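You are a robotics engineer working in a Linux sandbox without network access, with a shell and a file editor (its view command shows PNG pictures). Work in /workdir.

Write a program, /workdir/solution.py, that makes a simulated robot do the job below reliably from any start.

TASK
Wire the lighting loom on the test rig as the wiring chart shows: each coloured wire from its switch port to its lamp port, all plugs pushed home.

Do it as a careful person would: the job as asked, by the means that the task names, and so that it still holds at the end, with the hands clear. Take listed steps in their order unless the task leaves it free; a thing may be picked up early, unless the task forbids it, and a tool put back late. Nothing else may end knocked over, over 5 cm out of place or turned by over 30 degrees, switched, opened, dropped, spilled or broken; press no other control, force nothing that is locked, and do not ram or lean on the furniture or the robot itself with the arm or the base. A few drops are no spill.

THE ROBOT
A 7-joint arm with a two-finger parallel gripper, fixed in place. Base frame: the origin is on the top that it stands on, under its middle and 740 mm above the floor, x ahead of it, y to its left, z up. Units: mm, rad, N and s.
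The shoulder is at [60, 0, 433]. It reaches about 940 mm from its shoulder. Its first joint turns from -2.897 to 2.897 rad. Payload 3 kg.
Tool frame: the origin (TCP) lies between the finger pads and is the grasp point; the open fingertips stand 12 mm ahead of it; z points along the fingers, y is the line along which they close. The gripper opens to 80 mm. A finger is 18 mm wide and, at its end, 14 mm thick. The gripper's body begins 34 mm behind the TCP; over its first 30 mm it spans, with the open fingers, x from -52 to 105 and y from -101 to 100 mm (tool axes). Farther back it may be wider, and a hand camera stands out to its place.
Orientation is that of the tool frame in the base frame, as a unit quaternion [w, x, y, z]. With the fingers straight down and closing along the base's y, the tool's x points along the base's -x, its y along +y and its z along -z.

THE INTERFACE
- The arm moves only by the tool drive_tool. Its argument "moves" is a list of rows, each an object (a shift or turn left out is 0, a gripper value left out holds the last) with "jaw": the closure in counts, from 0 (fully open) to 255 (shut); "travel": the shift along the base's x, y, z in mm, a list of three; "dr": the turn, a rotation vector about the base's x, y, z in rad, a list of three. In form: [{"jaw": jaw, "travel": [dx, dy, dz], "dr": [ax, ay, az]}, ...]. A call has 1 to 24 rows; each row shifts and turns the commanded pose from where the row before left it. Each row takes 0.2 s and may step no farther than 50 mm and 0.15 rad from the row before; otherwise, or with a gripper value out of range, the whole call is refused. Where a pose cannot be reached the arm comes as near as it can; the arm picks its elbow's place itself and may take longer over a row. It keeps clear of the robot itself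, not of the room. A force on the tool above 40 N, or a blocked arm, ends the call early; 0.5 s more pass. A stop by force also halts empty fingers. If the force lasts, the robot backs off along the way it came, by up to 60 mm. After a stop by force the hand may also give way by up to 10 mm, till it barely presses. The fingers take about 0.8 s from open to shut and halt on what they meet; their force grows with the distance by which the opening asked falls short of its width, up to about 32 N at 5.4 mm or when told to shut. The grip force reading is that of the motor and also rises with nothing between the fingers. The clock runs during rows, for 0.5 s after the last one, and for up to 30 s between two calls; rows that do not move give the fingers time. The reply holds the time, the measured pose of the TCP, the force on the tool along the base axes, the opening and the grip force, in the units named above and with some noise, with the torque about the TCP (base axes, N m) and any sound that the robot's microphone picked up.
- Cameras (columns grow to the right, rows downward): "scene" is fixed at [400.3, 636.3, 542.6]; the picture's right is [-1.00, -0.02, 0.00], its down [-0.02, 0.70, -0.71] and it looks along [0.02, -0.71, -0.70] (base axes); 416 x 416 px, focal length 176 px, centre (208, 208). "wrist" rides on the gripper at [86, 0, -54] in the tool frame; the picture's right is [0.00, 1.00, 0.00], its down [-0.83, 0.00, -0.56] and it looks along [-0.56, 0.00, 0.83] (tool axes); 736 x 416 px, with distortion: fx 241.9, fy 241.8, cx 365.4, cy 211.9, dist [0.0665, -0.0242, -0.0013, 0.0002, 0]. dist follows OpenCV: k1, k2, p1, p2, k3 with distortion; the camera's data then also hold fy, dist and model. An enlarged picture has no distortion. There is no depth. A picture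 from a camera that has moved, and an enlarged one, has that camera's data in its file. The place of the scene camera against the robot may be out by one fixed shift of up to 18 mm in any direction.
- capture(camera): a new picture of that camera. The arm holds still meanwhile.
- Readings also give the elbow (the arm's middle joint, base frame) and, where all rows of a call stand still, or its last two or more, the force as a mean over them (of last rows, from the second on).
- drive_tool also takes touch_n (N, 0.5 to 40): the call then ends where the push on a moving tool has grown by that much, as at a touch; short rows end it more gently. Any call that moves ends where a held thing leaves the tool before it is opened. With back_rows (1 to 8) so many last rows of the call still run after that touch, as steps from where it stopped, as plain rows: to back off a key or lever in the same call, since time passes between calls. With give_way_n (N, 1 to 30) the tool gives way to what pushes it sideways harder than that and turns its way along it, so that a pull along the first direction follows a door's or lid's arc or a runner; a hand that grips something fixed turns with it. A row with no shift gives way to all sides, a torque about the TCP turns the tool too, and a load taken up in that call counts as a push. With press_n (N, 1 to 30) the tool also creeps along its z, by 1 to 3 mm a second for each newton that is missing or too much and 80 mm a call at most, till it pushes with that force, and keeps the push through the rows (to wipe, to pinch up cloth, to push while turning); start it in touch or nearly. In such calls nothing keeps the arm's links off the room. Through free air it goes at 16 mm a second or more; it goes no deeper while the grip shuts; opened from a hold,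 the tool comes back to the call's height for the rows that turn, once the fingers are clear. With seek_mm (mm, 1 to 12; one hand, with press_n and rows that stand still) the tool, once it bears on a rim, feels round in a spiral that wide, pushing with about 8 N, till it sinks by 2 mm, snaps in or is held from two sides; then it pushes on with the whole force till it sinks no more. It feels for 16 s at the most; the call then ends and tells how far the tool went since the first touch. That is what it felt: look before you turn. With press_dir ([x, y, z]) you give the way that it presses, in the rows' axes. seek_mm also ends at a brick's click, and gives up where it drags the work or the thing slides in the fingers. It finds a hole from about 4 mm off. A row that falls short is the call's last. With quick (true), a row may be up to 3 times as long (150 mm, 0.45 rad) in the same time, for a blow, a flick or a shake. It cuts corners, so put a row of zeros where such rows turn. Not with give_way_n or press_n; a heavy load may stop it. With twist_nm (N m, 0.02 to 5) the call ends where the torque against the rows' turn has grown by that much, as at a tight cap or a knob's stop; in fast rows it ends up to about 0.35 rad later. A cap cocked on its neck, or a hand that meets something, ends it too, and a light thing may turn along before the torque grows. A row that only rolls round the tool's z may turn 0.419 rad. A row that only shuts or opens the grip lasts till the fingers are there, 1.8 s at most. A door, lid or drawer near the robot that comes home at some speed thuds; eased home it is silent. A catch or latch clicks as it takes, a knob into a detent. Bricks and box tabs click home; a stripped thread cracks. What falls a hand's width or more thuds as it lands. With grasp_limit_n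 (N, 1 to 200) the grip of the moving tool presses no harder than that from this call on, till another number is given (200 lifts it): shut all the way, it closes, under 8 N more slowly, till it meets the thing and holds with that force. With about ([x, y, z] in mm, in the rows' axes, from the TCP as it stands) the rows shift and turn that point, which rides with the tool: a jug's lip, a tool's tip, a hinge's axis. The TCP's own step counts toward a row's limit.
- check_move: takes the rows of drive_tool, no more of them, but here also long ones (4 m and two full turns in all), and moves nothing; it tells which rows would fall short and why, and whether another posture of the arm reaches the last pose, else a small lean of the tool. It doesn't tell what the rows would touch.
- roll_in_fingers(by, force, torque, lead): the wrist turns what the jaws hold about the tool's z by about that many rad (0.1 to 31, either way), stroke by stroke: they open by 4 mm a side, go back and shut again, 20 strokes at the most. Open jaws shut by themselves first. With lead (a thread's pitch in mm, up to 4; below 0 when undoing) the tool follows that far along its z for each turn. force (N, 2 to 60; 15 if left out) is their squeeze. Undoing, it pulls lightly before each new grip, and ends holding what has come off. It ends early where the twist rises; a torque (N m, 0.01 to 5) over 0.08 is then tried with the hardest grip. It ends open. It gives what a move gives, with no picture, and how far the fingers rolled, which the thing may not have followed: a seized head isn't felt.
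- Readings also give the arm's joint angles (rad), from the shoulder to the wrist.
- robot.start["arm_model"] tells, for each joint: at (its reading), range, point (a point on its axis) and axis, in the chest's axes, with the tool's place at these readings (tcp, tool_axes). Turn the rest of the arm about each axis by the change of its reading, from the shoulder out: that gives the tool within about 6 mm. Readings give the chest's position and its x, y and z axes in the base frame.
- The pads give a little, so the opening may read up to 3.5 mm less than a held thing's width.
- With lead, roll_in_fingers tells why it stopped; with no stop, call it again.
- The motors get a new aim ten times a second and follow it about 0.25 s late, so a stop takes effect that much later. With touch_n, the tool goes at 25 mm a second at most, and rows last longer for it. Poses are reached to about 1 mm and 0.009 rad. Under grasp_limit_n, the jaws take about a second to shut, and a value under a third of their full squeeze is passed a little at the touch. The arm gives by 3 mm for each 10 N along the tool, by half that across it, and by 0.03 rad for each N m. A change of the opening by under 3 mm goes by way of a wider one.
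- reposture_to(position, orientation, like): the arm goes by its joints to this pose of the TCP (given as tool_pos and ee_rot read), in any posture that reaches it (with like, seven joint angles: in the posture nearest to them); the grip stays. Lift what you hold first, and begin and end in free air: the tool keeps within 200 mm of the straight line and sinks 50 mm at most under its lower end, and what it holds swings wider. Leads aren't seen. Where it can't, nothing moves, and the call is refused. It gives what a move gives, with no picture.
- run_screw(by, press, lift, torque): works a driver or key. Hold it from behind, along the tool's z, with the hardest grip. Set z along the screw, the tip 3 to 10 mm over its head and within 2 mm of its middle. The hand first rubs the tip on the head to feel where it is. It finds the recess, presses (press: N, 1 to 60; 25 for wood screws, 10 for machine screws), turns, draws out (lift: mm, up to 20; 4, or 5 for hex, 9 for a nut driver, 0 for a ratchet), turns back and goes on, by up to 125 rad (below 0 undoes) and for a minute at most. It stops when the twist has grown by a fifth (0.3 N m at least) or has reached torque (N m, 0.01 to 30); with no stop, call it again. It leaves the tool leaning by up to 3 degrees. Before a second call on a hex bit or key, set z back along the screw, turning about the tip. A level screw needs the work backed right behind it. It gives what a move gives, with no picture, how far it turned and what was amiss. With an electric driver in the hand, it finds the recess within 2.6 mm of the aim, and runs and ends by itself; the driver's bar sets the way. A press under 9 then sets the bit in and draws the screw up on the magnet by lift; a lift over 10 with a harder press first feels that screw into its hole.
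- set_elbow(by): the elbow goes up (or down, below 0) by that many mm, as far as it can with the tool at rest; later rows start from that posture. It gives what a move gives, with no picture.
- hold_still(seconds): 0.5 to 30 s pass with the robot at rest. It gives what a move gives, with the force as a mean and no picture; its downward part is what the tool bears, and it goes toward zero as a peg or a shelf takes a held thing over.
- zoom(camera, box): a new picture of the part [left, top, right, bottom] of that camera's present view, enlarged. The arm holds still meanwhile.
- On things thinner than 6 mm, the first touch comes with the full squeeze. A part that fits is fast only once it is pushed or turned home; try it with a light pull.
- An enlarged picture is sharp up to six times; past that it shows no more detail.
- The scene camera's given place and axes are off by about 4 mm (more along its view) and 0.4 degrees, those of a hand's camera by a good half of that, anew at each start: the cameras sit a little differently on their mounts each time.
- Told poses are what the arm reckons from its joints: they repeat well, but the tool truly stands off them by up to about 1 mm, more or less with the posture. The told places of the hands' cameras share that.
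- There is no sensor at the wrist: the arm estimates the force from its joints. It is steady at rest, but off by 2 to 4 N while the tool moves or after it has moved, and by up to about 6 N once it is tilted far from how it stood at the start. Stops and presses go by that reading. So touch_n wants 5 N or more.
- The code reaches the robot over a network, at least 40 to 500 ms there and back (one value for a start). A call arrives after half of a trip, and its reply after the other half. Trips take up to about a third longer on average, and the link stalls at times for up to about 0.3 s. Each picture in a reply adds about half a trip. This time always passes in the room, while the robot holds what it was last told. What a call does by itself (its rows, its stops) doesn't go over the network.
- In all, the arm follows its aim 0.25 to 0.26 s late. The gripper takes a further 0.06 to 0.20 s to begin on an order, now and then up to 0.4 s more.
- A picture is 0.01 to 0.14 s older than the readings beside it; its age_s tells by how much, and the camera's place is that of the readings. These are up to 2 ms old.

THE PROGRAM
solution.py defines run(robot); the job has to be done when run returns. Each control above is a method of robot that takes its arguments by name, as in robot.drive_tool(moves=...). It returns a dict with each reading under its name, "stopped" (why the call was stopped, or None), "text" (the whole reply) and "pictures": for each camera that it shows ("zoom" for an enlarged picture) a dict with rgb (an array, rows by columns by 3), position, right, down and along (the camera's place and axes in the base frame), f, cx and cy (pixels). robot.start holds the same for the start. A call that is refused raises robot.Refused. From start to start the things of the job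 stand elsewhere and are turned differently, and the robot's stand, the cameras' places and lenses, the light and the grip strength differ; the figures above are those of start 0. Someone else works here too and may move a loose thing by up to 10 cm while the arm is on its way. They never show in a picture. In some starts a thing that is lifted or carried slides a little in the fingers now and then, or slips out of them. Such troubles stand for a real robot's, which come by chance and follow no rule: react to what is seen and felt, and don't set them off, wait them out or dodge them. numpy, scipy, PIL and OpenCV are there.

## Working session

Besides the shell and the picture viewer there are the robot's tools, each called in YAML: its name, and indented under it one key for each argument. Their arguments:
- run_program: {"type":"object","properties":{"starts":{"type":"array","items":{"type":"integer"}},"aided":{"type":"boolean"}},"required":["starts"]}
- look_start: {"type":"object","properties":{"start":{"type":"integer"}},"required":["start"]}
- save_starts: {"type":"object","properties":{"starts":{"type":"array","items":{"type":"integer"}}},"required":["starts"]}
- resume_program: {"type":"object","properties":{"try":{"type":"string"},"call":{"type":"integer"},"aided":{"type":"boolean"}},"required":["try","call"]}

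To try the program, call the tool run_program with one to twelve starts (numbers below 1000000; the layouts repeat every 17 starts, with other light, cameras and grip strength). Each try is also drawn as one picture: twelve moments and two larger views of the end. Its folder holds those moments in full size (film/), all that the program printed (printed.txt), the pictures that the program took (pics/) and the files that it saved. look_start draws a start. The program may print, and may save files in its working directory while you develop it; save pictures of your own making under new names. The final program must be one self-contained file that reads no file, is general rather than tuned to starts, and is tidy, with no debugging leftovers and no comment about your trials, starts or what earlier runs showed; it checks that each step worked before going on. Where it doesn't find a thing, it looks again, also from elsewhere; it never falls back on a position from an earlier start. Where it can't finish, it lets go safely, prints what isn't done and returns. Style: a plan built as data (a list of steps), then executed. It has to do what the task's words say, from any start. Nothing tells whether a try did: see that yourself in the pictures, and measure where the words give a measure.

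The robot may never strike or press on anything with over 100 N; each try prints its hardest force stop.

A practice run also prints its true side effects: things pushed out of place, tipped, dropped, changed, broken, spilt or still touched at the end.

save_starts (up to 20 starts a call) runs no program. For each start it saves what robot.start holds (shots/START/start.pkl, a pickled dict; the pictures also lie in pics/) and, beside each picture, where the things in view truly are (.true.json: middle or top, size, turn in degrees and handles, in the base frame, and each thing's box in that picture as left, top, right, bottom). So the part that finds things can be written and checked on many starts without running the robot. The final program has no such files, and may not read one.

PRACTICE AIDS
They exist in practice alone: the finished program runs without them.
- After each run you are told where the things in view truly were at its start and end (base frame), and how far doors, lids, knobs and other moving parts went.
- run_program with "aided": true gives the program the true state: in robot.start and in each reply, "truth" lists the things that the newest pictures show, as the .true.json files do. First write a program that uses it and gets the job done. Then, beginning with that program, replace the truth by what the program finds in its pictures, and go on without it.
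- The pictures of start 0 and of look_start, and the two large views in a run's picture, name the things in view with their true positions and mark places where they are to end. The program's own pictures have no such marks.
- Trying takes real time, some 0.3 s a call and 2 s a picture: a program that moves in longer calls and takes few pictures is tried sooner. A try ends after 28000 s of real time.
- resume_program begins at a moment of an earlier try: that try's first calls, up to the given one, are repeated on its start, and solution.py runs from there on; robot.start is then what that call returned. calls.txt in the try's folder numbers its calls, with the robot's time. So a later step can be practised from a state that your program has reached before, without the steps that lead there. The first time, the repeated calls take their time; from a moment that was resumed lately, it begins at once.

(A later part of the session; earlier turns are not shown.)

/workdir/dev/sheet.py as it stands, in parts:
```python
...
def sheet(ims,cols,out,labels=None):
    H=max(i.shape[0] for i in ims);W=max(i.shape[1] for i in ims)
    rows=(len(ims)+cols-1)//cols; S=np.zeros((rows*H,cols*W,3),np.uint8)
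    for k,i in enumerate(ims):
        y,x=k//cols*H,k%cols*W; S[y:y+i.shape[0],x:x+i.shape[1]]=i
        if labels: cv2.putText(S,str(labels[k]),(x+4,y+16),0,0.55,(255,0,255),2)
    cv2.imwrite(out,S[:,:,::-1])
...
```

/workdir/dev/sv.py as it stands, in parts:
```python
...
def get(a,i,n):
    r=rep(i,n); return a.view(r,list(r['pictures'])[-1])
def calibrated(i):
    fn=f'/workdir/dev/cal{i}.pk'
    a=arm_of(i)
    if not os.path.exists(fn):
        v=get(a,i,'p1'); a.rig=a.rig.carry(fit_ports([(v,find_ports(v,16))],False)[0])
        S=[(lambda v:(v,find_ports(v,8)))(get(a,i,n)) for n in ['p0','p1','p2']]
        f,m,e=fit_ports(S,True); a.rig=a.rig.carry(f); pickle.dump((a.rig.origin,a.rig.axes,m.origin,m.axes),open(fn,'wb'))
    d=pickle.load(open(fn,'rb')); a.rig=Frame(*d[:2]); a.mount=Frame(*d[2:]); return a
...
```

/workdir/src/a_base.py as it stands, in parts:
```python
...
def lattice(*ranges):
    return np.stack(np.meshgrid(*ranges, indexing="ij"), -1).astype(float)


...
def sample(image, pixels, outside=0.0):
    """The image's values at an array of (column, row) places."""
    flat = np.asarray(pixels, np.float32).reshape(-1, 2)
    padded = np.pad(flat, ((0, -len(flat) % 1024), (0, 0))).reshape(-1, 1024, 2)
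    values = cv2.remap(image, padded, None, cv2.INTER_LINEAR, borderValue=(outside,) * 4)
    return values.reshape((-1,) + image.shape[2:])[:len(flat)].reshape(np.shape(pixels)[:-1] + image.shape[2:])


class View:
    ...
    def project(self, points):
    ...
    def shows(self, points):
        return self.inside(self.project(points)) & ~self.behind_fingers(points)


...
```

```bash
cd /workdir && cat src/b_rig.py src/c_ports.py src/d_colours.py src/e_plugs.py
```

```text
# ---------------------------------------------------------------- finding the rig

RED_LAMP = np.array([35.0, -215.0, 98.0])


def rig_swatches():
    """Points on the rig and the bench, with their rough tones and their weights."""
    grey, cream, bench = (140, 142, 140), (205, 200, 165), (135, 160, 170)
    patches = [
        ((10, 60), np.arange(-130, 131, 20), RIG_TOP, cream, 1.5),
        ((25, 45), (-130, -112, 112, 130), RIG_TOP, cream, 1.5),
        ((27, 43), np.arange(-90, 91, 20), RIG_TOP, (75, 75, 72), 1.0),
        ((10, 35), (186, 294, -178, -252, -360), RIG_TOP, grey, 1.0),
        ((28, 42), (233, 247), 102, (200, 200, 190), 2.0),
        ((30, 40), (-220, -210), 98, (165, 35, 40), 1.0),
        ((33, 37), (-308, -342), 91, (200, 120, 35), 1.0),
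        ((-60, -120), np.arange(-340, 301, 40), 0, bench, 0.7),
    ]
    points, colours, weights = [], [], []
    for xs, ys, z, colour, weight in patches:
        patch = lattice(xs, ys, [z]).reshape(-1, 3)
        points.append(patch)
        colours += [colour] * len(patch)
        weights += [weight] * len(patch)
    return np.vstack(points), tones(colours), np.array(weights)


def rig_likeness(view, shades, poses):
    """How well the picture matches the rig at each (x, y, heading): about 1 at best."""
    points, wanted, weights = rig_swatches()
    cos, sin = np.cos(poses[:, 2:]), np.sin(poses[:, 2:])
    world = np.stack([poses[:, :1] + cos * points[:, 0] - sin * points[:, 1],
                      poses[:, 1:2] + sin * points[:, 0] + cos * points[:, 1],
                      0 * cos + points[:, 2]], -1)
    weight = (weights * view.shows(world))[..., None]
    total = weight.sum(1, keepdims=True) + 1e-6
    seen = sample(shades, view.project(world))
    seen = seen - (seen * weight).sum(1, keepdims=True) / total
    model = wanted - (wanted * weight).sum(1, keepdims=True) / total
    spread = np.sqrt((weight * seen ** 2).sum((1, 2)) * (weight * model ** 2).sum((1, 2))) + 1e-6
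    return (weight * seen * model).sum((1, 2)) / spread * np.sqrt(total.ravel() / weights.sum())


def spot_rig(view):
    """The best guess (likeness, frame) at the rig in one picture, searched from each red spot."""
    shades = tones(view.rgb)
    red = ((shades[..., 1] > 0.6) & (view.rgb[..., 0] > 50)).astype(np.uint8)
    red = cv2.morphologyEx(red, cv2.MORPH_OPEN, np.ones((3, 3), np.uint8))
    headings = np.arange(0, 2 * np.pi, 0.03)
    offsets = np.array([(turn(UP * h) @ RED_LAMP)[:2] for h in headings])
    nudges = lattice(*[np.arange(-3, 4)] * 3).reshape(-1, 3) * [1, 1, 0.003]
    best = (0.0, None)
    for spot in cv2.connectedComponentsWithStats(red)[3][1:]:
        lamp = view.on_level(spot, RED_LAMP[2])[:2]
        if np.linalg.norm(lamp) > 1100:
            continue
        poses = np.column_stack([lamp - offsets, headings])
        for step in (6, 3, 1):
            poses = poses[rig_likeness(view, shades, poses).argmax()] + nudges * step
        likeness = rig_likeness(view, shades, poses)
        if likeness.max() > best[0]:
            best = (likeness.max(), Frame.level(*poses[likeness.argmax()]))
    return best

# ---------------------------------------------------------------- the ports

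def port_pattern(scale):
    """A port as seen from the front: hole, chamfer, bright ring, dark outline, panel."""
    reach = np.arange(-7.5, 7.6, scale)
    radius = np.linalg.norm(lattice(reach, reach), axis=-1)
    shade = np.interp(radius, [2.0, 2.4, 3.0, 3.4, 5.7, 6.1, 6.5, 6.9], [0.15, 0.55, 0.55, 1, 1, 0.2, 0.2, 0.8])
    return cv2.GaussianBlur(shade.astype(np.float32), (0, 0), 0.3 / scale)


def peak(scores):
    """The place of the highest score, to a fraction of a cell."""
    index = np.array(np.unravel_index(scores.argmax(), scores.shape))
    place = index.astype(float)
    for axis, step in enumerate(np.eye(scores.ndim, dtype=int)):
        if 0 < index[axis] < scores.shape[axis] - 1:
            low, top, high = (scores[tuple(index + k * step)] for k in (-1, 0, 1))
            place[axis] += 0.5 * (high - low) / (2 * top - low - high + 1e-9)
    return place


def port_scores(view, place, reach, scale=0.25):
    """How much the panel looks like an empty port, on a grid round the place."""
    span = np.arange(-reach - 7.5, reach + 7.6, scale)
    patch = sample(view.rgb.mean(-1), view.project(place + lattice([0], span, span)[0]))
    return cv2.matchTemplate(patch, port_pattern(scale), cv2.TM_CCOEFF_NORMED)


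def find_port(view, place, reach, scale=0.25):
    """Where an empty port near the place shows on the panel, or None."""
    scores = port_scores(view, place, reach, scale)
    found = place + np.r_[0, peak(scores) * scale - reach]
    rim = found + lattice([0], [-4, 4], [-4, 4])
    return found if scores.max() > 0.62 and view.shows(rim).all() else None


def find_ports(view, reach):
    """The pixels of the empty ports that the picture shows large enough, by name."""
    pixels = {}
    for name, y in PORTS.items():
        place = np.array([0, y, PORT_Z])
        cross = view.project(place + [[0, 0, 0], [0, 1, 0], [0, 0, 1]])
        if view.inside(cross).all() and np.linalg.svd(cross[1:] - cross[0])[1][1] > 0.7:
            found = find_port(view, place, reach)
            if found is not None:
                pixels[name] = view.project(found)
    return pixels


def fit_ports(sightings, free_mount):
    """The corrections to the rig's frame and to the camera's mount that best explain the ports seen."""
    cameras = [view.camera for view, _ in sightings]

    def corrections(x):
        return Frame.level(x[0], x[1], x[2] / 300), Frame(x[3:6], turn(x[6:9] / 500))

    def misfit(x):
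        rig, mount = corrections(x)
        terms = [x[3:] * (0.4 if free_mount else 100.0)]
        for (view, pixels), camera in zip(sightings, cameras):
            view.camera = camera.carry(mount)
            places = rig.to_world([[0, PORTS[name], PORT_Z] for name in pixels])
            per_pixel = view.camera.to_local(places)[:, 2:] / view.focal
            terms.append(((view.project(places) - list(pixels.values())) * per_pixel).ravel() / 0.5)
            view.camera = camera
        return np.concatenate(terms)

    fit = least_squares(misfit, np.zeros(9), loss="soft_l1")
    return (*corrections(fit.x), 0.5 * np.median(np.abs(fit.fun[6:])))


# ---------------------------------------------------------------- the wires' colours

HUES = {"red": 0.45, "orange": 1.05, "yellow": 1.45, "green": -2.9, "blue": -2.1}
COLOURS = [*HUES, "black", "white"]


def ramp(value, low, high):
    return np.clip((value - low) / (high - low), 0, 1)


def hue_shares(shades):
    """For each hue, how surely each pixel has it."""
    hue = np.arctan2(shades[..., 2], shades[..., 1])
    nearest = np.argmin([np.abs(wrap(hue - h)) for h in HUES.values()], 0)
    strength = np.hypot(shades[..., 1], shades[..., 2])
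    return {colour: (nearest == k) * ramp(strength, 0.22, 0.5 if colour in ("blue", "green") else 0.8)
            for k, colour in enumerate(HUES)}


def against_bench(view):
    """The picture's tones less those of the bare bench round each pixel."""
    shades = tones(cv2.GaussianBlur(view.rgb, (0, 0), 0.6))
    small = np.ascontiguousarray(shades[2::4, 2::4])
    floor = view.on_level(lattice(*map(np.arange, small.shape[:2]))[..., ::-1] * 4 + 2, 0)
    bench = (floor[..., 0] < -5) & (floor[..., 0] > -BENCH_DEPTH) & (np.abs(floor[..., 1]) < 500)
    bench &= ~view.behind_fingers(floor)
    usual = np.median(small[bench] if bench.sum() > 50 else small.reshape(-1, 3), 0)
    bare = bench & (np.abs(small - usual) < [0.7, 0.06, 0.06]).all(-1)
    weight = cv2.GaussianBlur(bare.astype(np.float32), (0, 0), 5)[..., None]
    local = (cv2.GaussianBlur(small * bare[..., None], (0, 0), 5) + 0.002 * usual) / (weight + 0.002)
    return shades - cv2.resize(local, shades.shape[1::-1])


def colour_maps(view):
    """For each wire colour, a map of how surely each pixel shows it."""
    if view.maps is None:
        shades = against_bench(view)
        bright, red, yellow = np.moveaxis(shades, -1, 0)
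        maps = hue_shares(shades - np.float32([0, 0.05, 0.05]))
        plain = 1 - ramp(np.hypot(red - 0.1, yellow - 0.1), 0.15, 0.3)
        fringe = ndimage.maximum_filter(maps["red"] + maps["orange"] + maps["yellow"], 7)
        maps["black"] = ndimage.grey_closing(plain * ramp(-bright, 0.5, 0.85), 3)
        maps["white"] = plain * (1 - fringe) * ramp(0.6 * bright + 1.6 * (red + yellow), 0.1, 0.3)
        view.maps = {colour: share.astype(np.float32) for colour, share in maps.items()}
    return view.maps


def evidence(view, colour, pixels):
    """How surely the pixels show the colour, and how far they can tell: other wires may hide it."""
    maps = colour_maps(view)
    others = sum(share for name, share in maps.items() if name != colour)
    return sample(maps[colour], pixels), np.clip(1 - sample(others, pixels), 0, 1)


# ---------------------------------------------------------------- plugs and wires

UNSEEN = -1.0
PIN = 13.0
PLUG_RADIUS = 5.5
WIRE_RADIUS = 1.8
# The coloured part as a stack of cylinders (rear, front, radius), measured from the base of the pin.
PLUG_PROFILE = [(-24.8, 0, 5.5), (-27.5, -24, 4.9), (-30, -27, 4.2), (-32, -29, 3.6), (-38, -31, 2.7),
                (-46, -37, WIRE_RADIUS)]


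class Plug(namedtuple("Plug", "colour nose heading pitch")):
    """A plug's pose: the base of its pin, and where the pin points."""

    @property
    def frame(self):
        return Frame(self.nose, turn(UP * self.heading) @ turn([0, -self.pitch, 0]))

    def at(self, along):
        return self.nose + np.multiply.outer(along, self.frame.axes[:, 0])

    def moved(self, change):
        """The plug shifted (ahead, aside, up) and turned (heading, pitch) about the middle of its body."""
        middle = self.at(-15) + turn(UP * self.heading) @ change[:3]
        turned = Plug(self.colour, middle, wrap(self.heading + change[3]), self.pitch + change[4])
        return turned._replace(nose=turned.at(15))

    def settled(self):
        """The plug set flat on the bench if it was seen nearly so."""
        flat = abs(self.pitch) < 0.09 and self.at(-15)[2] < PLUG_RADIUS + 3
        return self._replace(nose=np.r_[self.nose[:2], PLUG_RADIUS], pitch=0.0) if flat else self

    def outline_distance(self, eye, rays):
        """By how much each ray passes outside the plug's outline, in mm."""
        eye, rays = self.frame.to_local(eye), rays @ self.frame.axes
        across = np.hypot(rays[:, 1], rays[:, 2]) + 1e-6
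        nearest = eye - rays * (rays[:, 1:] @ eye[1:] / across ** 2)[:, None]
        offset = np.hypot(nearest[:, 1], nearest[:, 2])
        distances = []
        for rear, front, radius in PLUG_PROFILE:
            slant = np.abs(rays[:, 0]) * np.sqrt(np.maximum(radius ** 2 - offset ** 2, 0))
            beyond = np.maximum(nearest[:, 0] - front, rear - nearest[:, 0]) * across - slant
            distances.append(np.maximum(offset - radius, beyond))
        return np.min(distances, 0)


def seen_on_bench(view, points):
    """Which points the picture shows against the bench, not against the rig or the robot's stand."""
    eye = view.camera.origin
    slope = (points - eye) / np.maximum(eye[2] - points[..., 2:], 1)
    ground = eye + slope * eye[2]
    plate = view.base.to_local(eye + slope * (eye[2] - 85))
    stand = (np.abs(plate[..., :2] - [-20, 50]) < 182).all(-1)
    stand |= np.linalg.norm(ground - view.base.origin, axis=-1) < 135
    return view.shows(points) & (ground[..., 0] < -2) & ~stand


def colour_at(views, colour, points):
    """How surely the points have the colour, by all the pictures that show them."""
    seen, known = 0.03, 0.1
    for view in views:
        share, trust = evidence(view, colour, view.project(points))
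        shown = seen_on_bench(view, points)
        seen, known = seen + share * shown, known + np.maximum(trust, share) * shown
    return (seen / known).astype(np.float32)


def plug_pattern(heading, cell):
    """Weights that add up to about 1 over a plug with its wire, and to about 0 over anything else."""
    reach = np.arange(-28, 29) * cell
    grid = lattice(reach, reach)
    along, across = grid @ ahead(heading)[:2] - 15, np.abs(grid @ aside(heading)[:2])
    body = (along < -1) & (along > -26)
    parts = [
        (0.7, body & (across < 4.8)),
        (0.3, (along < -30) & (along > -54) & (across < 1.6)),
        (-0.5, body & (across > 8) & (across < 11)),
        (-0.3, (along < -35) & (along > -50) & (across > 4.5) & (across < 8)),
        (-0.3, (along > 4) & (along < 10) & (across < 6)),
        (-0.15, (along > 4) & (along < 24) & (across < 2)),
    ]
    return sum(weight * part / part.sum() for weight, part in parts).astype(np.float32)


def spot_plugs(views, colour, low, high, level, cell=1.5):
    """Rough poses of what looks like a plug at that height in a rectangle, likeliest first."""
    points = lattice(np.arange(low[0], high[0], cell), np.arange(low[1], high[1], cell), [level])[:, :, 0]
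    shares = colour_at(views, colour, points)
    headings = np.arange(-np.pi, np.pi, np.pi / 24)
    scores = np.array([cv2.filter2D(shares, -1, plug_pattern(h, cell), borderType=cv2.BORDER_CONSTANT)
                       for h in headings])
    best, plugs = scores.max(0), []
    while best.max() > 0.42 and len(plugs) < 4:
        i, j = np.unravel_index(best.argmax(), best.shape)
        heading = headings[scores[:, i, j].argmax()]
        plugs.append(Plug(colour, points[i, j] + 15 * ahead(heading), heading, 0.0))
        local = plugs[-1].frame.to_local(points)
        best[(np.abs(local[..., 0] + 20) < 35) & (np.abs(local[..., 1]) < 9)] = 0
    return plugs


def outline_samples(view, plug, step=0.7):
    """Rays round the plug, with how surely each shows its colour and how far each can tell."""
    sight = unit(plug.at(-15) - view.camera.origin)
    side = unit(np.cross(plug.frame.axes[:, 0], sight))
    lengthwise = np.cross(sight, side)
    half = 23 * plug.frame.axes[:, 0] @ lengthwise + 9
    grid = lattice(np.arange(-half, half, step), np.arange(-10, 10.1, step)).reshape(-1, 2)
    points = plug.at(-19) + grid @ [lengthwise, side]
    points = points[(points - plug.at(-44)) @ lengthwise > 0]
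    points = points[view.shows(points) if plug.colour in HUES else seen_on_bench(view, points)]
    if len(points) == 0:
        return np.zeros((0, 3)), np.zeros(0), np.zeros(0)
    return (unit(points - view.camera.origin), *evidence(view, plug.colour, view.project(points)))


def fit_plugs(views, plugs):
    """The poses whose outlines together best match the pictures, and their overlap (0 to 1, or UNSEEN)."""
    def moved(x):
        return [plug.moved(change * [1, 1, 1, 0.05, 0.05]) for plug, change in zip(plugs, x[1:].reshape(-1, 5))]

    def drawn(x):
        distance = np.min([np.concatenate([plug.outline_distance(eye, rays) for eye, rays, *_ in samples])
                           for plug in moved(x)], 0)
        return 0.5 - 0.5 * np.tanh((distance - 0.2 - 0.6 * np.tanh(x[0])) / (2 * blur))

    for blur in (1.0, 0.4):
        samples = [(view.camera.origin, *outline_samples(view, plug)) for view in views for plug in plugs]
        shares, trust = (np.concatenate([s[k] for s in samples]) for k in (2, 3))
        if trust.sum() < 500:
            return plugs, UNSEEN
        fit = least_squares(lambda x: np.r_[(drawn(x) - shares) * trust, 0.3 * x], np.zeros(1 + 5 * len(plugs)),
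                            max_nfev=15, ftol=1e-3)
        model, plugs = drawn(fit.x), moved(fit.x)
    return plugs, np.minimum(model, shares) @ trust / (np.maximum(model, shares) @ trust + 1)


def find_plugs(views, colour, low, high, wanted):
    """Up to so many loose plugs of the colour within a rectangle, likeliest first."""
    found = []
    for level in (PLUG_RADIUS, 15, 25, 35):
        guesses = spot_plugs(views, colour, low, high, level)
        fits = [fit_plugs(views, [guess]) for guess in guesses]
        if len(guesses) > 1 and np.linalg.norm(guesses[0].at(-15) - guesses[1].at(-15)) < 20 and fits[0][1] < 0.8:
            fits.append(fit_plugs(views, guesses[:2]))
        for plugs, overlap in sorted(fits, key=lambda fit: -fit[1]):
            for plug in plugs:
                new = all(np.linalg.norm(plug.at(-20) - other.at(-20)) > 9 for other in found)
                in_port = plug.nose[0] > -10 and plug.nose[2] > PORT_Z - 10
                if overlap > 0.62 and 1.5 < plug.at(-15)[2] < 60 and new and not in_port:
                    found.append(plug)
        if len(found) >= wanted:
            break
    return found[:wanted]


class Beads(namedtuple("Beads", "points radii colours")):
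    """Wires and plugs as strings of balls."""

    def only(self, chosen):
        return Beads(*(field[chosen] for field in self))


def find_beads(views, middle, reach=85.0, cell=1.5):
    """The balls round a place that fit inside one colour in all the pictures."""
    span = np.arange(-reach, reach, cell)
    points = lattice(middle[0] + span[span < -middle[0] - 2], middle[1] + span, np.arange(WIRE_RADIUS, 50, cell))
    pixels = [view.project(points) for view in views]
    sizes = np.array([view.camera.to_local(points)[..., 2] / view.focal[0] for view in views])
    shown = np.array([view.shows(points) for view in views])
    on_bench = np.array([seen_on_bench(view, points) for view in views])
    covered = np.all([sample(sum(colour_maps(view).values()), place[:, :, 0], 1.0) > 0.5
                      for view, place in zip(views, pixels)], 0)
    parts = []
    for colour in COLOURS:
        usable = shown if colour in HUES else on_bench
        depths = sizes * [sample(cv2.GaussianBlur(cv2.distanceTransform(
            np.uint8(colour_maps(view)[colour] > 0.5), cv2.DIST_L2, 5), (0, 0), 0.7), place)
            for view, place in zip(views, pixels)]
        room = np.where(usable, depths, 9).min(0) * (usable.sum(0) > 1)
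        core = (room > 0.8) & (room > 0.85 * ndimage.maximum_filter(room, (5, 5, 9)))
        half_hidden = (usable * depths)[..., 0].max(0) * covered * (ndimage.maximum_filter(room.max(2), 9) < 0.8)
        core[..., 0] |= (half_hidden > 1.5) & (half_hidden < 3)
        radii = np.where(room[core] > 3.4, np.minimum(room[core], PLUG_RADIUS), WIRE_RADIUS)
        parts.append((points[core], radii, np.full(len(radii), colour)))
    return Beads(*map(np.concatenate, zip(*parts)))
```

```bash
cd /workdir && cat dev/dbg.py dev/lib.py dev/vw.py dev/lg.sh dev/ed.py dev/sv.py dev/kin.py; ls runs/014 runs/014/* | head -60; nproc
```

```text
import pickle as _pk
np.set_printoptions(precision=1, suppress=True, linewidth=200)
_N = [0]
def log(*a):
    with open('log.txt', 'a') as f: print(f'[{_N[0]}]', *[round(float(x), 2) if isinstance(x, (float, np.floating)) else x for x in a], file=f)
def show(p): return '%s(%.0f,%.0f,%.1f h%.0f p%.2f)' % (p.colour[:3], p.nose[0], p.nose[1], p.at(-15)[2], np.degrees(p.heading), p.pitch)
def keep(v, name):
    _N[0] += 1
    d = {k: (x.origin, x.axes) if isinstance(x, Frame) else x for k, x in vars(v).items()}
    d['rgb'] = cv2.imencode('.png', v.rgb.astype(np.uint8), [cv2.IMWRITE_PNG_COMPRESSION, 1])[1]
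    _pk.dump(d, open('v%03d.pk' % _N[0], 'wb'))
def brief(s):
    import re
    s = re.sub(r'stopped in row (\d+): the force on the tool changed.*', r'TOUCH\1', str(s))
    return re.sub(r'stopped in row (\d+): the force on the tool passed its limit at (\d+).*', r'FORCE\1 \2N', s)
_print = print
def print(*a, **k):
    if k or not str(a[0]).startswith('Could not'): _print(*a, **k)
import glob,pickle,sys,json,os,time
def log(*a): print(*a)
def keep(*a): pass
for _f in sorted(glob.glob('/workdir/src/[a-y]_*.py')):
    exec(compile(open(_f).read(),_f,'exec'))
sys.path.insert(0,'/workdir/dev')
from sheet import sheet
np.set_printoptions(precision=2,suppress=True,linewidth=200)
PAL=dict(red=(255,0,0),orange=(255,140,0),yellow=(255,255,0),green=(0,200,0),blue=(0,60,255),black=(0,0,0),white=(255,255,255))
def paint(v):
    m=colour_maps(v); im=np.full(v.rgb.shape,128.)
    for c in m: im+=m[c][...,None]*(np.array(PAL[c])-128.)
    return im.clip(0,255).astype(np.uint8)
def rundir(r): return r if '/' in r else glob.glob('/workdir/runs/%03d_start%s'%(int(r.split(':')[0]),r.split(':')[1]))[0]
def loadv(run,n):
    run=rundir(run); d=pickle.load(open(f'{run}/v{n:03d}.pk','rb')); v=View.__new__(View)
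    for k,x in d.items(): setattr(v,k,Frame(*x) if k in('camera','tool','base') else x)
    v.rgb=cv2.imdecode(d['rgb'],1).astype(np.float32); v.maps=None; return v
def topview(v,mid,reach=85,s=4,z=5):
    sp=np.arange(-reach,reach,1/s); return sample(v.rgb,v.project(lattice(mid[0]+sp,mid[1]+sp,[z])[:,:,0])).astype(np.uint8).copy()
def drawbeads(B,mid,reach=85,s=4):
    im=np.full((2*reach*s,2*reach*s,3),128,np.uint8); done=[]
    for k in np.argsort(B.points[:,2]):
        p=B.points[k]; cv2.circle(im,(int((p[1]-mid[1]+reach)*s),int((p[0]-mid[0]+reach)*s)),int(B.radii[k]*s),PAL[B.colours[k]],-1)
    for p in B.points:
        if all(np.linalg.norm(p-q)>14 for q in done):
            done.append(p); cv2.putText(im,'%d'%round(p[2]),(int((p[1]-mid[1]+reach)*s)+6,int((p[0]-mid[0]+reach)*s)),0,.45,(255,0,255),1)
    return im
def show(p): return '%s(%.0f,%.0f,%.1f h%.0f p%.2f)' % (p.colour[:3], p.nose[0], p.nose[1], p.at(-15)[2], np.degrees(p.heading), p.pitch)
from lib import *
ims=[];lab=[]
W=int(os.environ.get('W',520))
for a in sys.argv[1:]:
    r,ns=a.split('=')
    for n in ns.split(','):
        im=loadv(r,int(n)).rgb.astype(np.uint8); s=min(W/im.shape[1],W*0.566/im.shape[0])
        ims.append(cv2.resize(im,None,fx=s,fy=s,interpolation=cv2.INTER_AREA)); lab.append(f'{r}={n}')
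sheet(ims,1560//W,'/tmp/a.png',lab)
#!/bin/bash
# brief log: only what is unusual
python3 - "$@" <<'P'
import sys,re,glob
run=int(sys.argv[1])
for d in sorted(glob.glob('/workdir/runs/%03d_start*'%run),key=lambda d:int(d.split('start')[1])):
    if len(sys.argv)>2 and d.split('start')[1] not in sys.argv[2:]: continue
    print('#####',d.split('/')[-1])
    L=[re.sub(r'\[ ','[',re.sub(r' +',' ',l.rstrip()))[:150] for l in open(d+'/log.txt')]
    blocks=[[]]; checks=[]
    for l in L:
        if '] check ' in l:
            checks.append(l); continue
        if '=====' in l: blocks.append([])
        blocks[-1].append(l)
    print('order',' '.join(b[0].split()[2][:3] for b in blocks[1:]))
    for l in blocks[0]:
        if re.search('TROUBLE|!|STRAI',l) or ('survey' in l and l.count('(')!=2): print(l)
    for b in blocks[1:]:
        odd=[l for l in b if re.search(r'TROUBLE|RELOC|STRAI|survey|FORCE|pop|thud|pushed \[|SLID|!(?! (None|TOUCH\d+) snap)',l)]
        if odd:
            for l in b:
                if not re.search(r'! None snap|port \[',l): print(l.replace('plug the ','').replace('wire into ',''))
        else:
            for l in b:
                m=re.search(r'cost ([\d.]+)',l)
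                if 'recheck' in l or 'port None' in l or (m and float(m[1])>6): print(b[0].split()[2],l)
    ov=[float(re.search(r'(-?[\d.]+) \[',l[6:])[1]) for l in checks]; dx=[float(l.split('[')[2].split()[0]) for l in checks]
    if checks: print('checks',len(checks),'overlap min',min(ov),'dx',min(dx),max(dx))
    for l,o,x in zip(checks,ov,dx):
        if o<0.6 or abs(x)>2: print(l)
P
def sub(p,*pairs):
    p='/workdir/src/'+p
    s=open(p).read()
    for a,b in pairs:
        assert s.count(a)==1,(p,a,s.count(a))
        s=s.replace(a,b)
    open(p,'w').write(s)
from lib import *
DIRS={int(p.split('start')[1]):p for p in sorted(glob.glob('/workdir/runs/00[678]_start*'))}
class Fake: pass
def arm_of(i):
    r=Fake(); r.start=pickle.load(open(DIRS[i]+'/start.pkl','rb')); a=Arm(r)
    a.rig=Frame(*pickle.load(open(DIRS[i]+'/c.pkl','rb'))['rig']); return a
def rep(i,n): return pickle.load(open(f'{DIRS[i]}/{n}.pkl','rb'))
def get(a,i,n):
    r=rep(i,n); return a.view(r,list(r['pictures'])[-1])
def calibrated(i):
    fn=f'/workdir/dev/cal{i}.pk'
    a=arm_of(i)
    if not os.path.exists(fn):
        v=get(a,i,'p1'); a.rig=a.rig.carry(fit_ports([(v,find_ports(v,16))],False)[0])
        S=[(lambda v:(v,find_ports(v,8)))(get(a,i,n)) for n in ['p0','p1','p2']]
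        f,m,e=fit_ports(S,True); a.rig=a.rig.carry(f); pickle.dump((a.rig.origin,a.rig.axes,m.origin,m.axes),open(fn,'wb'))
    d=pickle.load(open(fn,'rb')); a.rig=Frame(*d[:2]); a.mount=Frame(*d[2:]); return a
def plugs_true(a,r):
    out=[]
    for t in r['truth']:
        if 'plug' in t['name']:
            h=np.radians(t['yaw']+90); d=ahead(h)@a.rig.axes
            out.append((t['name'].split()[0],a.rig.to_local(t['centre']),np.arctan2(d[1],d[0])))
    return out
PAL=dict(red=(255,0,0),orange=(255,140,0),yellow=(255,255,0),green=(0,200,0),blue=(0,60,255),black=(0,0,0),white=(255,255,255))
def paint(v):
    m=colour_maps(v); im=np.full(v.rgb.shape,128.)
    for c in m: im+=m[c][...,None]*(np.array(PAL[c])-128.)
    return im.clip(0,255).astype(np.uint8)
from lib import *
d0=pickle.load(open('/workdir/shots/0/start.pkl','rb')); M=d0['arm_model']
AT=np.array(M['at']);RG=np.array(M['range']);PT=np.array(M['point'])+[0,0,433];AX=np.array(M['axis']);TCP=np.array(M['tcp'])+[0,0,433];TA=np.array(M['tool_axes']).T
def rod(a,t):
    K=np.array([[0,-a[2],a[1]],[a[2],0,-a[0]],[-a[1],a[0],0]]);return np.eye(3)+np.sin(t)*K+(1-np.cos(t))*K@K
def fk(q):
    R=np.eye(3);t=np.zeros(3);P=[];A=[]
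    for i in range(7):
        P.append(R@PT[i]+t);A.append(R@AX[i])
        Ri=rod(AX[i]/np.linalg.norm(AX[i]),q[i]-AT[i]); t=t+R@(PT[i]-Ri@PT[i]); R=R@Ri
    return R@TCP+t,R@TA,np.array(P),np.array(A)
def ik(p,R,q0=None):
    az=np.arctan2(p[1],p[0]-60)
    if q0 is None: q0=np.array([az,0.4,0,2.5,0,0.2,np.clip(wrap(az-np.arctan2(-R[1,0],-R[0,0])+.78)-.78,-3.6,2)])
    def f(q):
        x,Q,_,_=fk(q); return np.r_[x-p,200*Rotation.from_matrix(Q@R.T).as_rotvec(),0.3*(q-q0)]
    def J(q):
        x,Q,P,A=fk(q); return np.vstack([np.cross(A,x-P).T,200*A.T,0.3*np.eye(7)])
    r=least_squares(f,np.clip(q0,RG[:,0]+.01,RG[:,1]-.01),J,bounds=(RG[:,0],RG[:,1]),max_nfev=150)
    return r.x,np.linalg.norm(r.fun[:6])
RIGS={0:(602,71,-45),1:(567,247,-44.5),2:(564,242,-44.5),3:(512,-315,-90),4:(569,172,-44.5),5:(560,-160,-90),6:(605,140,-45),7:(598,64,-45),8:(647,111,-45),9:(602,143,-45),10:(598,67,-45),11:(218,-523,-135),12:(574,-225,-90),13:(604,79,-45),14:(606,142,-45),15:(604,73,-45),16:(572,179,-45)}
RIGS={k:Frame.level(x,y,np.radians(h)) for k,(x,y,h) in RIGS.items()}
if __name__=='__main__':
    for i in range(17):
        m=pickle.load(open(f'/workdir/shots/{i}/start.pkl','rb')); print(i,m['chest position'],m['arm_model']['point'][0],RIGS[i].to_local([60,0,0]))
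    for i in [0,4,5,3,1]:
        F=RIGS[i]
        for name,p,h,lean,roll in [('over',(-200,-45,330),0,.6,0),('RIGHT',(-20,-345,48),0,0,0),('RIGHT',(-20,-345,48),0,.2,0),('RIGHT',(-50,-345,48),0,.2,0),('RIGHT',(-50,-345,48),0,.2,-.3),('RIGHT',(-50,-345,48),0,.35,-.3),('pick',(-80,-340,14),0,0,0),('pick',(-80,-340,14),0,.2,0),('pick',(-80,-340,64),0,.2,0),('pick',(-80,-340,64),0,0,0),('pick',(-130,-340,14),0,0,0)]:
            q,e=ik(F.to_world(p),F.axes@turn([roll,0,0])@tool_axes(h,lean)); print(i,name,p,lean,roll,q,round(e,1),'elbow',F.to_local(fk(q)[2][3]).round())
2ls: cannot access 'runs/014': No such file or directory
ls: cannot access 'runs/014/*': No such file or directory
```

```bash
cd /workdir; ls runs | tail -30; ls runs/014_start1 | grep -v '^v' ; du -sh runs; df -h /workdir | tail -1; dev/lg.sh 14 1 4 | cut -c1-140 | head -150
```

```text
008_start13
008_start14
008_start15
008_start16
009_start0
009_start1
009_start11
009_start12
009_start4
009_start5
010_start0
010_start5
010_start7
011_start0
012_start0
012_start3
012_start5
012_start7
013_start0
013_start5
014_start1
014_start12
014_start2
014_start3
014_start4
014_start5
014_start7
014_start8
015_start12
015_start5
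calls.txt
film
film.png
log.txt
pics
printed.txt
solution.py
3.7G	runs
/dev/vda        252G  5.2G   77G   7% /
##### 014_start1
order bla bla blu blu ora ora red red yel yel whi whi whi whi whi gre gre whi whi whi whi whi whi whi whi
[9] STRAIGHTEN [2.7 0.8 -1.7 2.4 0.4 0.9 1.4]
[14] ===== black SWITCH 1 46.4 [0.8 1.2 -0.3 0.8 0.5 1.2 1.3]
[17] inspect bla(-118,121,5.1 h1 p0.01) bla(-123,161,5.3 h5 p0.06)
[17] grip upright cost 6.1 [-21. 0. 7.7] skew 0.00 lean 0.00 16.0 [0. 0. 0.] refused 0
[18] shut 10.5 [0.1 -0.1 -0.3] [-1.1 -1.5 -1.1]
[18] RELOCATE bla(-126,97,7.6 h0 p0.00)
[21] inspect bla(-129,96,5.6 h-0 p0.06) bla(-123,160,5.9 h1 p0.06)
[21] grip leaning cost 7.9 [-16. -0. 9.8] skew 0.00 lean 0.30 20.0 [8. 0. 0.] refused 0
[22] shut 10.5 [-0.3 0.3 0.3] [-1. -0.3 -0.9]
[23] pushed snap [-0.2 -1. -0.6] [-12.1 -6.5 1.5] 10.5
[23] ===== black HEADLAMP: EARTH 109.4 [1.1 1. -0.6 1.7 0.4 0.6 1.3]
[26] inspect bla(-78,188,4.8 h33 p0.02)
[29] inspect bla(-79,188,6.9 h33 p0.05)
[29] grip upright cost 6.5 [-21. 2. 7.7] skew 0.00 lean 0.00 20.0 [0. 0. 0.] refused 0
[30] recheck 0.79 -1.84
[30] shut 10.2 [-0.6 0.8 2.5] [-1.1 -1.6 6.3]
[30] RELOCATE bla(-77,220,7.4 h0 p0.00)
[33] inspect bla(-76,226,4.7 h14 p0.06)
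[33] grip leaning cost 0.3 [-21. 0. 9.8] skew 0.00 lean 0.30 16.0 None refused 0
[34] shut 10.2 [0.2 0.1 0.5] [-0.3 -2.6 -1.1]
[35] pushed snap [0.5 -0.8 -0.5] [-11.3 -8.5 1.1] 10.2
[35] ===== blue HEADLAMP: HIGH 171.7 [1. 1.2 -0.6 1.2 0.3 0.8 1.4]
[38] inspect blu(-124,241,5.9 h35 p-0.00) blu(-137,269,5.2 h27 p-0.01)
[38] grip leaning cost 1.6 [-21. 0. 9.8] skew 0.15 lean 0.30 19.6 [0. 0. 0.] refused 0
[39] shut 10.5 [-0. 0.4 0.1] [0.1 -1.1 -0.8]
[39] roll 0.35
[40] port None
[40] ! TOUCH12 None [-32.3 277.2 49.6] [-0.3 -1. -1.4]
[40] ! stopped in row 3: it sank and bears again, or is held from two sides; the commanded pose is now the measured one snap [-19.6 275.9 49
[40] pushed snap [1.1 -0.7 0.1] [-0.8 -2.6 1. ] 10.5
[48] ===== orange SWITCH 7 244.5 [1.1 0.9 -0.5 1.8 0.3 0.5 1.3]
[51] inspect ora(-183,-253,4.9 h8 p0.01) ora(-178,-204,5.2 h2 p0.02)
[51] grip upright cost 5.3 [-21. 0. 7.7] skew 0.00 lean 0.00 20.0 None refused 0
[52] shut 10.2 [0.1 0.3 2.4] [-0.6 -2.4 5.5]
[52] RELOCATE ora(-194,-176,7.5 h0 p0.00)
[55] inspect ora(-194,-173,5.3 h4 p0.03) ora(-182,-254,5.4 h5 p-0.02)
[55] grip leaning cost 0.0 [-21. -0. 9.8] skew 0.00 lean 0.30 20.0 None refused 0
[56] shut 10.2 [-0.1 0.5 0.7] [-0.8 -0.9 -1. ]
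[57] pushed snap [1.4 -1. -0.1] [-12.4 -4.6 1.3] 10.2
[82] ===== white HEADLAMP: LOW 450.8 [1.8 1. -0.9 2.6 1.7 0.4 0.2]
[85] inspect whi(-16,132,6.9 h-79 p-0.09) whi(-13,197,6.1 h-2 p-0.02)
[88] inspect whi(-15,132,6.4 h-79 p-0.09) whi(-13,197,5.9 h-1 p-0.03)
[88] grip wire cost 9.7 [-79.4 -5.1 6.8] skew 0.00 lean 0.00 12 [0. 16. 0.] refused 0
[89] recheck -1.0 -0.32
[89] shut 2.0 [0.1 -0.8 0.2] [-1. -1. 0.5]
[89] RELOCATE whi(-55,218,8.1 h0 p0.00)
[92] inspect whi(-16,132,6.2 h-77 p-0.07) whi(-55,215,6.7 h-4 p0.03)
[92] grip leaning cost 0.5 [-21. 0. 9.8] skew 0.00 lean 0.30 20.0 [0. 0. 0.] refused 0
[93] shut 10.9 [0.2 -0.1 -0.1] [-1.6 -0.5 0. ]
[93] roll 0.1
[94] pushed snap [-0.4 -0.9 -0.7] [-13.1 -7.7 -1.1] 10.9
[94] ===== white SWITCH 4 517.1 [1.1 1.4 -0.8 1. 0.7 0.8 1.2]
[97] inspect whi(-19,133,7.6 h-89 p-0.07)
[97] TROUBLE white SWITCH 4 the plug is out of reach
[97] ===== white SWITCH 4 523.1 [0.9 1.3 -0.6 1. 0.9 1.1 1. ]
[100] inspect whi(-19,133,7.2 h-91 p-0.02)
[100] TROUBLE white SWITCH 4 the plug is out of reach
[100] ===== white SWITCH 4 529.7 [0.9 1.3 -0.6 1. 0.9 1.1 1. ]
[103] inspect whi(-18,133,6.9 h-89 p-0.05)
[103] TROUBLE white SWITCH 4 the plug is out of reach
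[103] ===== white SWITCH 4 536.5 [0.9 1.3 -0.6 1. 0.8 1.1 1. ]
[106] inspect whi(-18,133,7.3 h-89 p-0.07)
[106] TROUBLE white SWITCH 4 the plug is out of reach
[106] ===== green SWITCH 5 543.0 [0.9 1.3 -0.6 1. 0.8 1.1 1. ]
[109] inspect gre(-71,-110,5.7 h-29 p0.01) gre(-91,-136,5.6 h-20 p0.03)
[109] grip leaning cost 1.9 [-21. -0. 9.8] skew 0.00 lean 0.30 20.0 [-16. 16. 0.] refused 0
[110] shut 10.2 [-0.3 0.3 -0.1] [-1.2 -2.6 -0.6]
[111] port None
[111] ! TOUCH13 None [-24. -40.7 49.7] [-4. -3.6 0.8]
[111] pushed [-2.7 -0.8 0. ] [-4. -3.6 0.8] 10.2
[111] pushed [-1.5 -1.1 -0.3] [-16.6 -4.8 0. ] 10.5
[111] ===== green INDICATOR: LEFT 588.6 [1.5 0.9 -0.7 2.2 0.9 0.3 0.9]
[114] inspect gre(-91,-137,5.6 h-19 p0.01)
[114] grip leaning cost 3.2 [-21. 2. 9.8] skew 0.00 lean 0.30 20.0 [4. 20. 0.] refused 0
[115] shut 10.5 [0.1 0.4 -0.6] [1.5 -2.5 -1.6]
[116] port None
[116] ! TOUCH13 snap [-21.3 -305.9 49.1] [-2.3 -1.1 -0.8]
[116] pushed snap [-0.3 -1. -0.1] [-2.3 -1.1 -0.8] 10.5
[123] pushed [-2.2 -0.4 -0.1] [-19.1 -7. 0.9] 10.5
[123] ===== white SWITCH 4 649.1 [1. 0.7 -0.4 2.3 -0.3 0.2 1.8]
[126] inspect whi(-19,133,7.2 h-91 p-0.02)
[126] TROUBLE white SWITCH 4 the plug is out of reach
[126] ===== white SWITCH 4 655.1 [0.5 1.2 0.1 1.1 0. 0.9 1.3]
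[129] inspect whi(-18,133,6.5 h-89 p-0.07)
[129] TROUBLE white SWITCH 4 the plug is out of reach
[129] ===== white SWITCH 4 661.5 [0.5 1.2 0.1 1.1 0. 0.9 1.3]
[132] inspect whi(-19,133,7.3 h-90 p-0.03)
[132] TROUBLE white SWITCH 4 the plug is out of reach
[132] ===== white SWITCH 4 668.0 [0.5 1.2 0.1 1.1 0. 0.9 1.3]
[135] inspect whi(-19,133,7.4 h-90 p-0.03)
[135] TROUBLE white SWITCH 4 the plug is out of reach
[142] pushed [-3.1 -0.7 0.3] [-19.4 -7. 0.4] 10.5
[142] ===== white SWITCH 4 704.1 [1.1 0.7 -0.5 2.3 -0.2 0.2 1.7]
[145] inspect whi(-18,133,6.6 h-90 p-0.03)
[145] TROUBLE white SWITCH 4 the plug is out of reach
[145] ===== white SWITCH 4 709.9 [0.5 1.2 0.1 1.1 0.1 0.9 1.3]
[148] inspect whi(-18,133,6.8 h-89 p-0.06)
[148] TROUBLE white SWITCH 4 the plug is out of reach
[148] ===== white SWITCH 4 716.4 [0.5 1.2 0.1 1.1 0.1 0.9 1.3]
[151] inspect whi(-19,133,7.4 h-91 p-0.01)
[151] TROUBLE white SWITCH 4 the plug is out of reach
[151] ===== white SWITCH 4 722.9 [0.5 1.2 0.1 1.1 0.1 0.9 1.3]
[154] inspect whi(-18,133,7.1 h-88 p-0.09)
[154] TROUBLE white SWITCH 4 the plug is out of reach
[161] pushed [-3.3 -1. 0.1] [-19.9 -6.6 2.5] 10.5
checks 39 overlap min 0.51 dx -3.3 4.7
[123] check HEADLAMP: EARTH 0.63 [3.7 -0.4 -1.2]
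[123] check SWITCH 1 0.55 [0.6 0.6 1.6]
[123] check SWITCH 5 0.9 [-3.3 0.2 0.4]
[142] check HEADLAMP: EARTH 0.61 [4.7 -0.8 -0.7]
[142] check SWITCH 1 0.51 [0.7 0.6 1.9]
[142] check HEADLAMP: HIGH 0.93 [2.4 1.2 -1.5]
[142] check SWITCH 5 0.9 [-3.2 0.2 0.4]
[161] check HEADLAMP: EARTH 0.62 [4.2 -0.5 -1.1]
[161] check SWITCH 1 0.52 [0.7 0.6 1.6]
[161] check SWITCH 5 0.9 [-2.9 0.2 -0. ]
##### 014_start4
order yel yel blu blu bla bla whi whi whi whi gre gre red red red red red ora ora red red red red red red red red
[10] STRAIGHTEN [1.3 -0.4 -1.4 3. -0.5 0.4 1.3]
[44] ===== white SWITCH 4 248.6 [0.9 0.9 -0.4 1.9 0.1 0.4 1.4]
[47] inspect whi(-44,54,6.9 h-38 p0.03) whi(-23,70,6.4 h-31 p-0.02)
[47] grip wire cost 13.2 [-95.4 3.9 9.2] skew 0.00 lean 0.35 12 [-12. 16. 0.] refused 0
[48] recheck -1.0 0.0
[48] shut 0.0 [1.2 1.7 3.1] [2.5 1.9 8.1]
[48] TROUBLE white SWITCH 4 the fingers missed the white plug
[48] ===== white SWITCH 4 271.8 [1.2 1. -0.7 1.7 0.4 0.8 1.9]
[51] inspect whi(-44,54,7.0 h-36 p0.00) whi(-24,70,6.2 h-32 p-0.03)
[51] grip wire cost 13.4 [-85. 3.9 9.2] skew 0.00 lean 0.35 12 [0. 4. 0.] refused 0
[52] recheck -1.0 0.0
[52] shut 0.0 [1.3 1.1 2.4] [1.9 -0.1 7. ]
[52] TROUBLE white SWITCH 4 the fingers missed the white plug
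white [55] grip leaning cost 6.6 [-21. 0. 9.8] skew 0.70 lean 0.30 36.8 [-20. -8. 0.] refused 0
[57] ===== white HEADLAMP: LOW 330.4 [1. 0.7 -0.5 2.3 0.3 0.2 1.1]
[60] inspect whi(-13,81,6.5 h-14 p-0.02)
[60] grip wire cost 9.2 [-76.1 -0.7 6.8] skew 0.00 lean 0.00 12 [-4. -12. 0.] refused 0
[61] recheck -1.0 0.0
[61] shut 1.6 [0.6 0.6 0.6] [-0.2 1.2 0.1]
[61] RELOCATE whi(-84,61,7.6 h0 p0.00)
[64] inspect whi(-82,52,6.7 h-12 p0.01)
[64] grip leaning cost 0.0 [-21. -0. 9.8] skew 0.00 lean 0.30 20.0 None refused 0
[65] shut 10.1 [0.1 0. -0.2] [-0.3 -0.1 0. ]
[66] pushed snap [0.1 -0.6 -0.1] [-12.9 -5.6 1.3] 10.1
[76] ===== red TAIL LAMP: STOP 462.4 [1.6 1. -0.8 2.8 2.3 0.5 -0.6]
[79] inspect red(-11,-232,8.0 h94 p0.15) red(-12,-320,5.3 h-24 p0.03)
[82] inspect red(-10,-233,7.4 h93 p0.12) red(-12,-320,5.3 h-25 p0.03)
[82] grip wire cost 21.1 [-75.3 -1.4 9.2] skew 0.00 lean 0.35 12 [-12. -16. 0.] refused 0
[83] recheck -1.0 0.0
[83] shut 1.6 [0.6 0.4 -0.1] [-0.5 0.6 0.2]
```

```bash
cd /workdir/dev && cat > mos.py <<'E'
from sv import *
def mosaic(views,z=2,s=1.6,x0=-340,x1=10,y0=-420,y1=380):
    P=lattice(np.arange(x1,x0,-1/s),np.arange(y1,y0,-1/s),[z])[:,:,0]
    acc=np.zeros(P.shape);best=np.full(P.shape[:2],-1e9)
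    for v in views:
        px=v.project(P); sh=v.shows(P)
        w=np.where(sh,-np.linalg.norm(P-v.camera.origin,axis=-1),-1e8)
        m=w>best; acc[m]=sample(v.rgb,px)[m]; best[m]=w[m]
    return acc.astype(np.uint8)
if __name__=='__main__':
    ims=[];L=[int(a) for a in sys.argv[1:]]
    for i in L:
        a=calibrated(i); ims.append(mosaic([get(a,i,n) for n in('t0','t1','t2')],s=1.2))
    sheet(ims,2,'/tmp/a.png',[str(i) for i in L])
E
python3 mos.py 1 2 3 4 7 8
```

```text
(no output)
```

View /tmp/a.png

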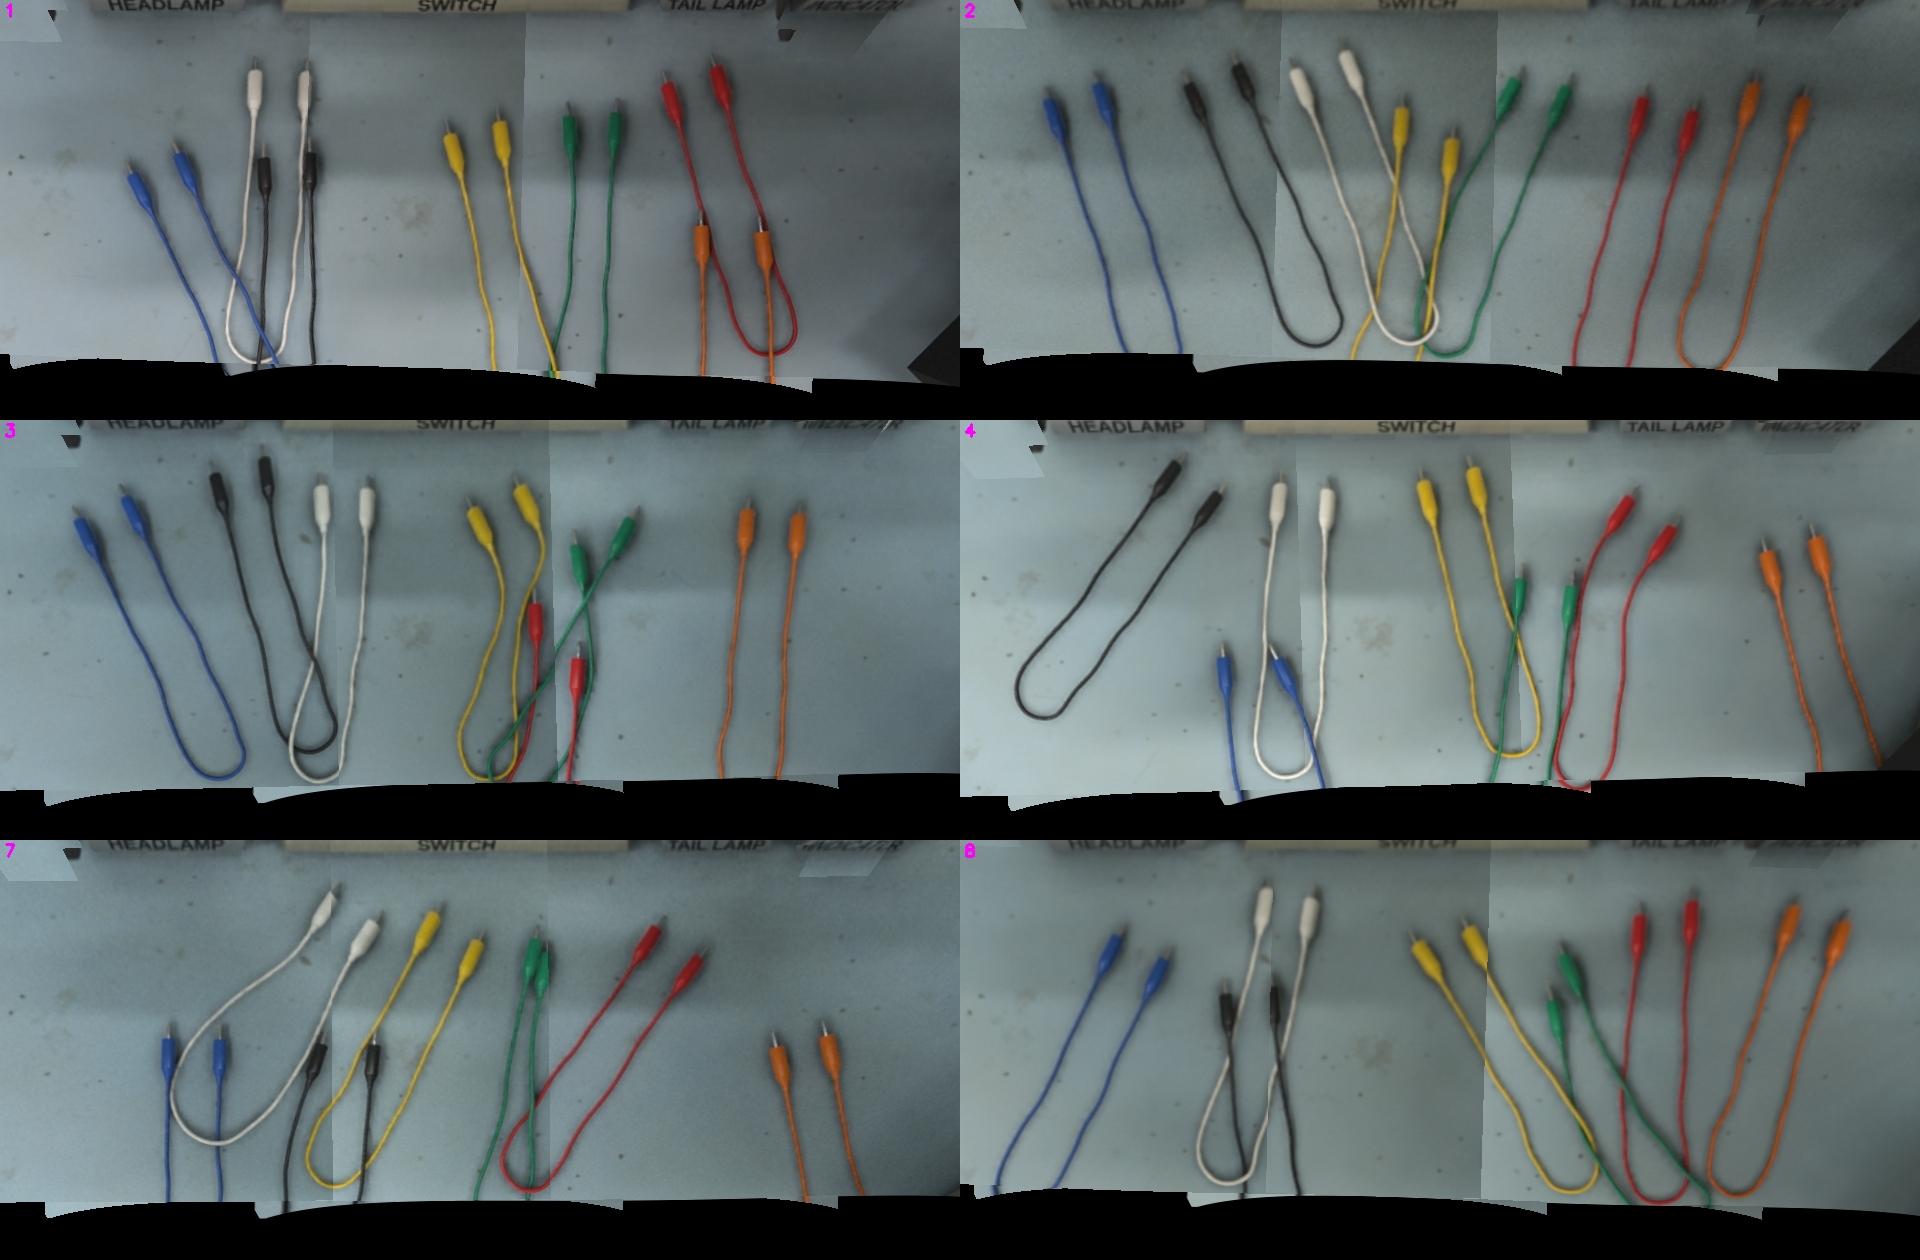

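```bash
cd /workdir/dev && sed -i 's/,s=1.2))/,s=float(os.environ.get("S",1.2))))/; s/sheet(ims,2,/sheet(ims,int(os.environ.get("C",2)),/' mos.py && S=0.8 C=3 python3 mos.py 0 5 6 9 10 11 12 13 14 15 16
```

```text
(no output)
```

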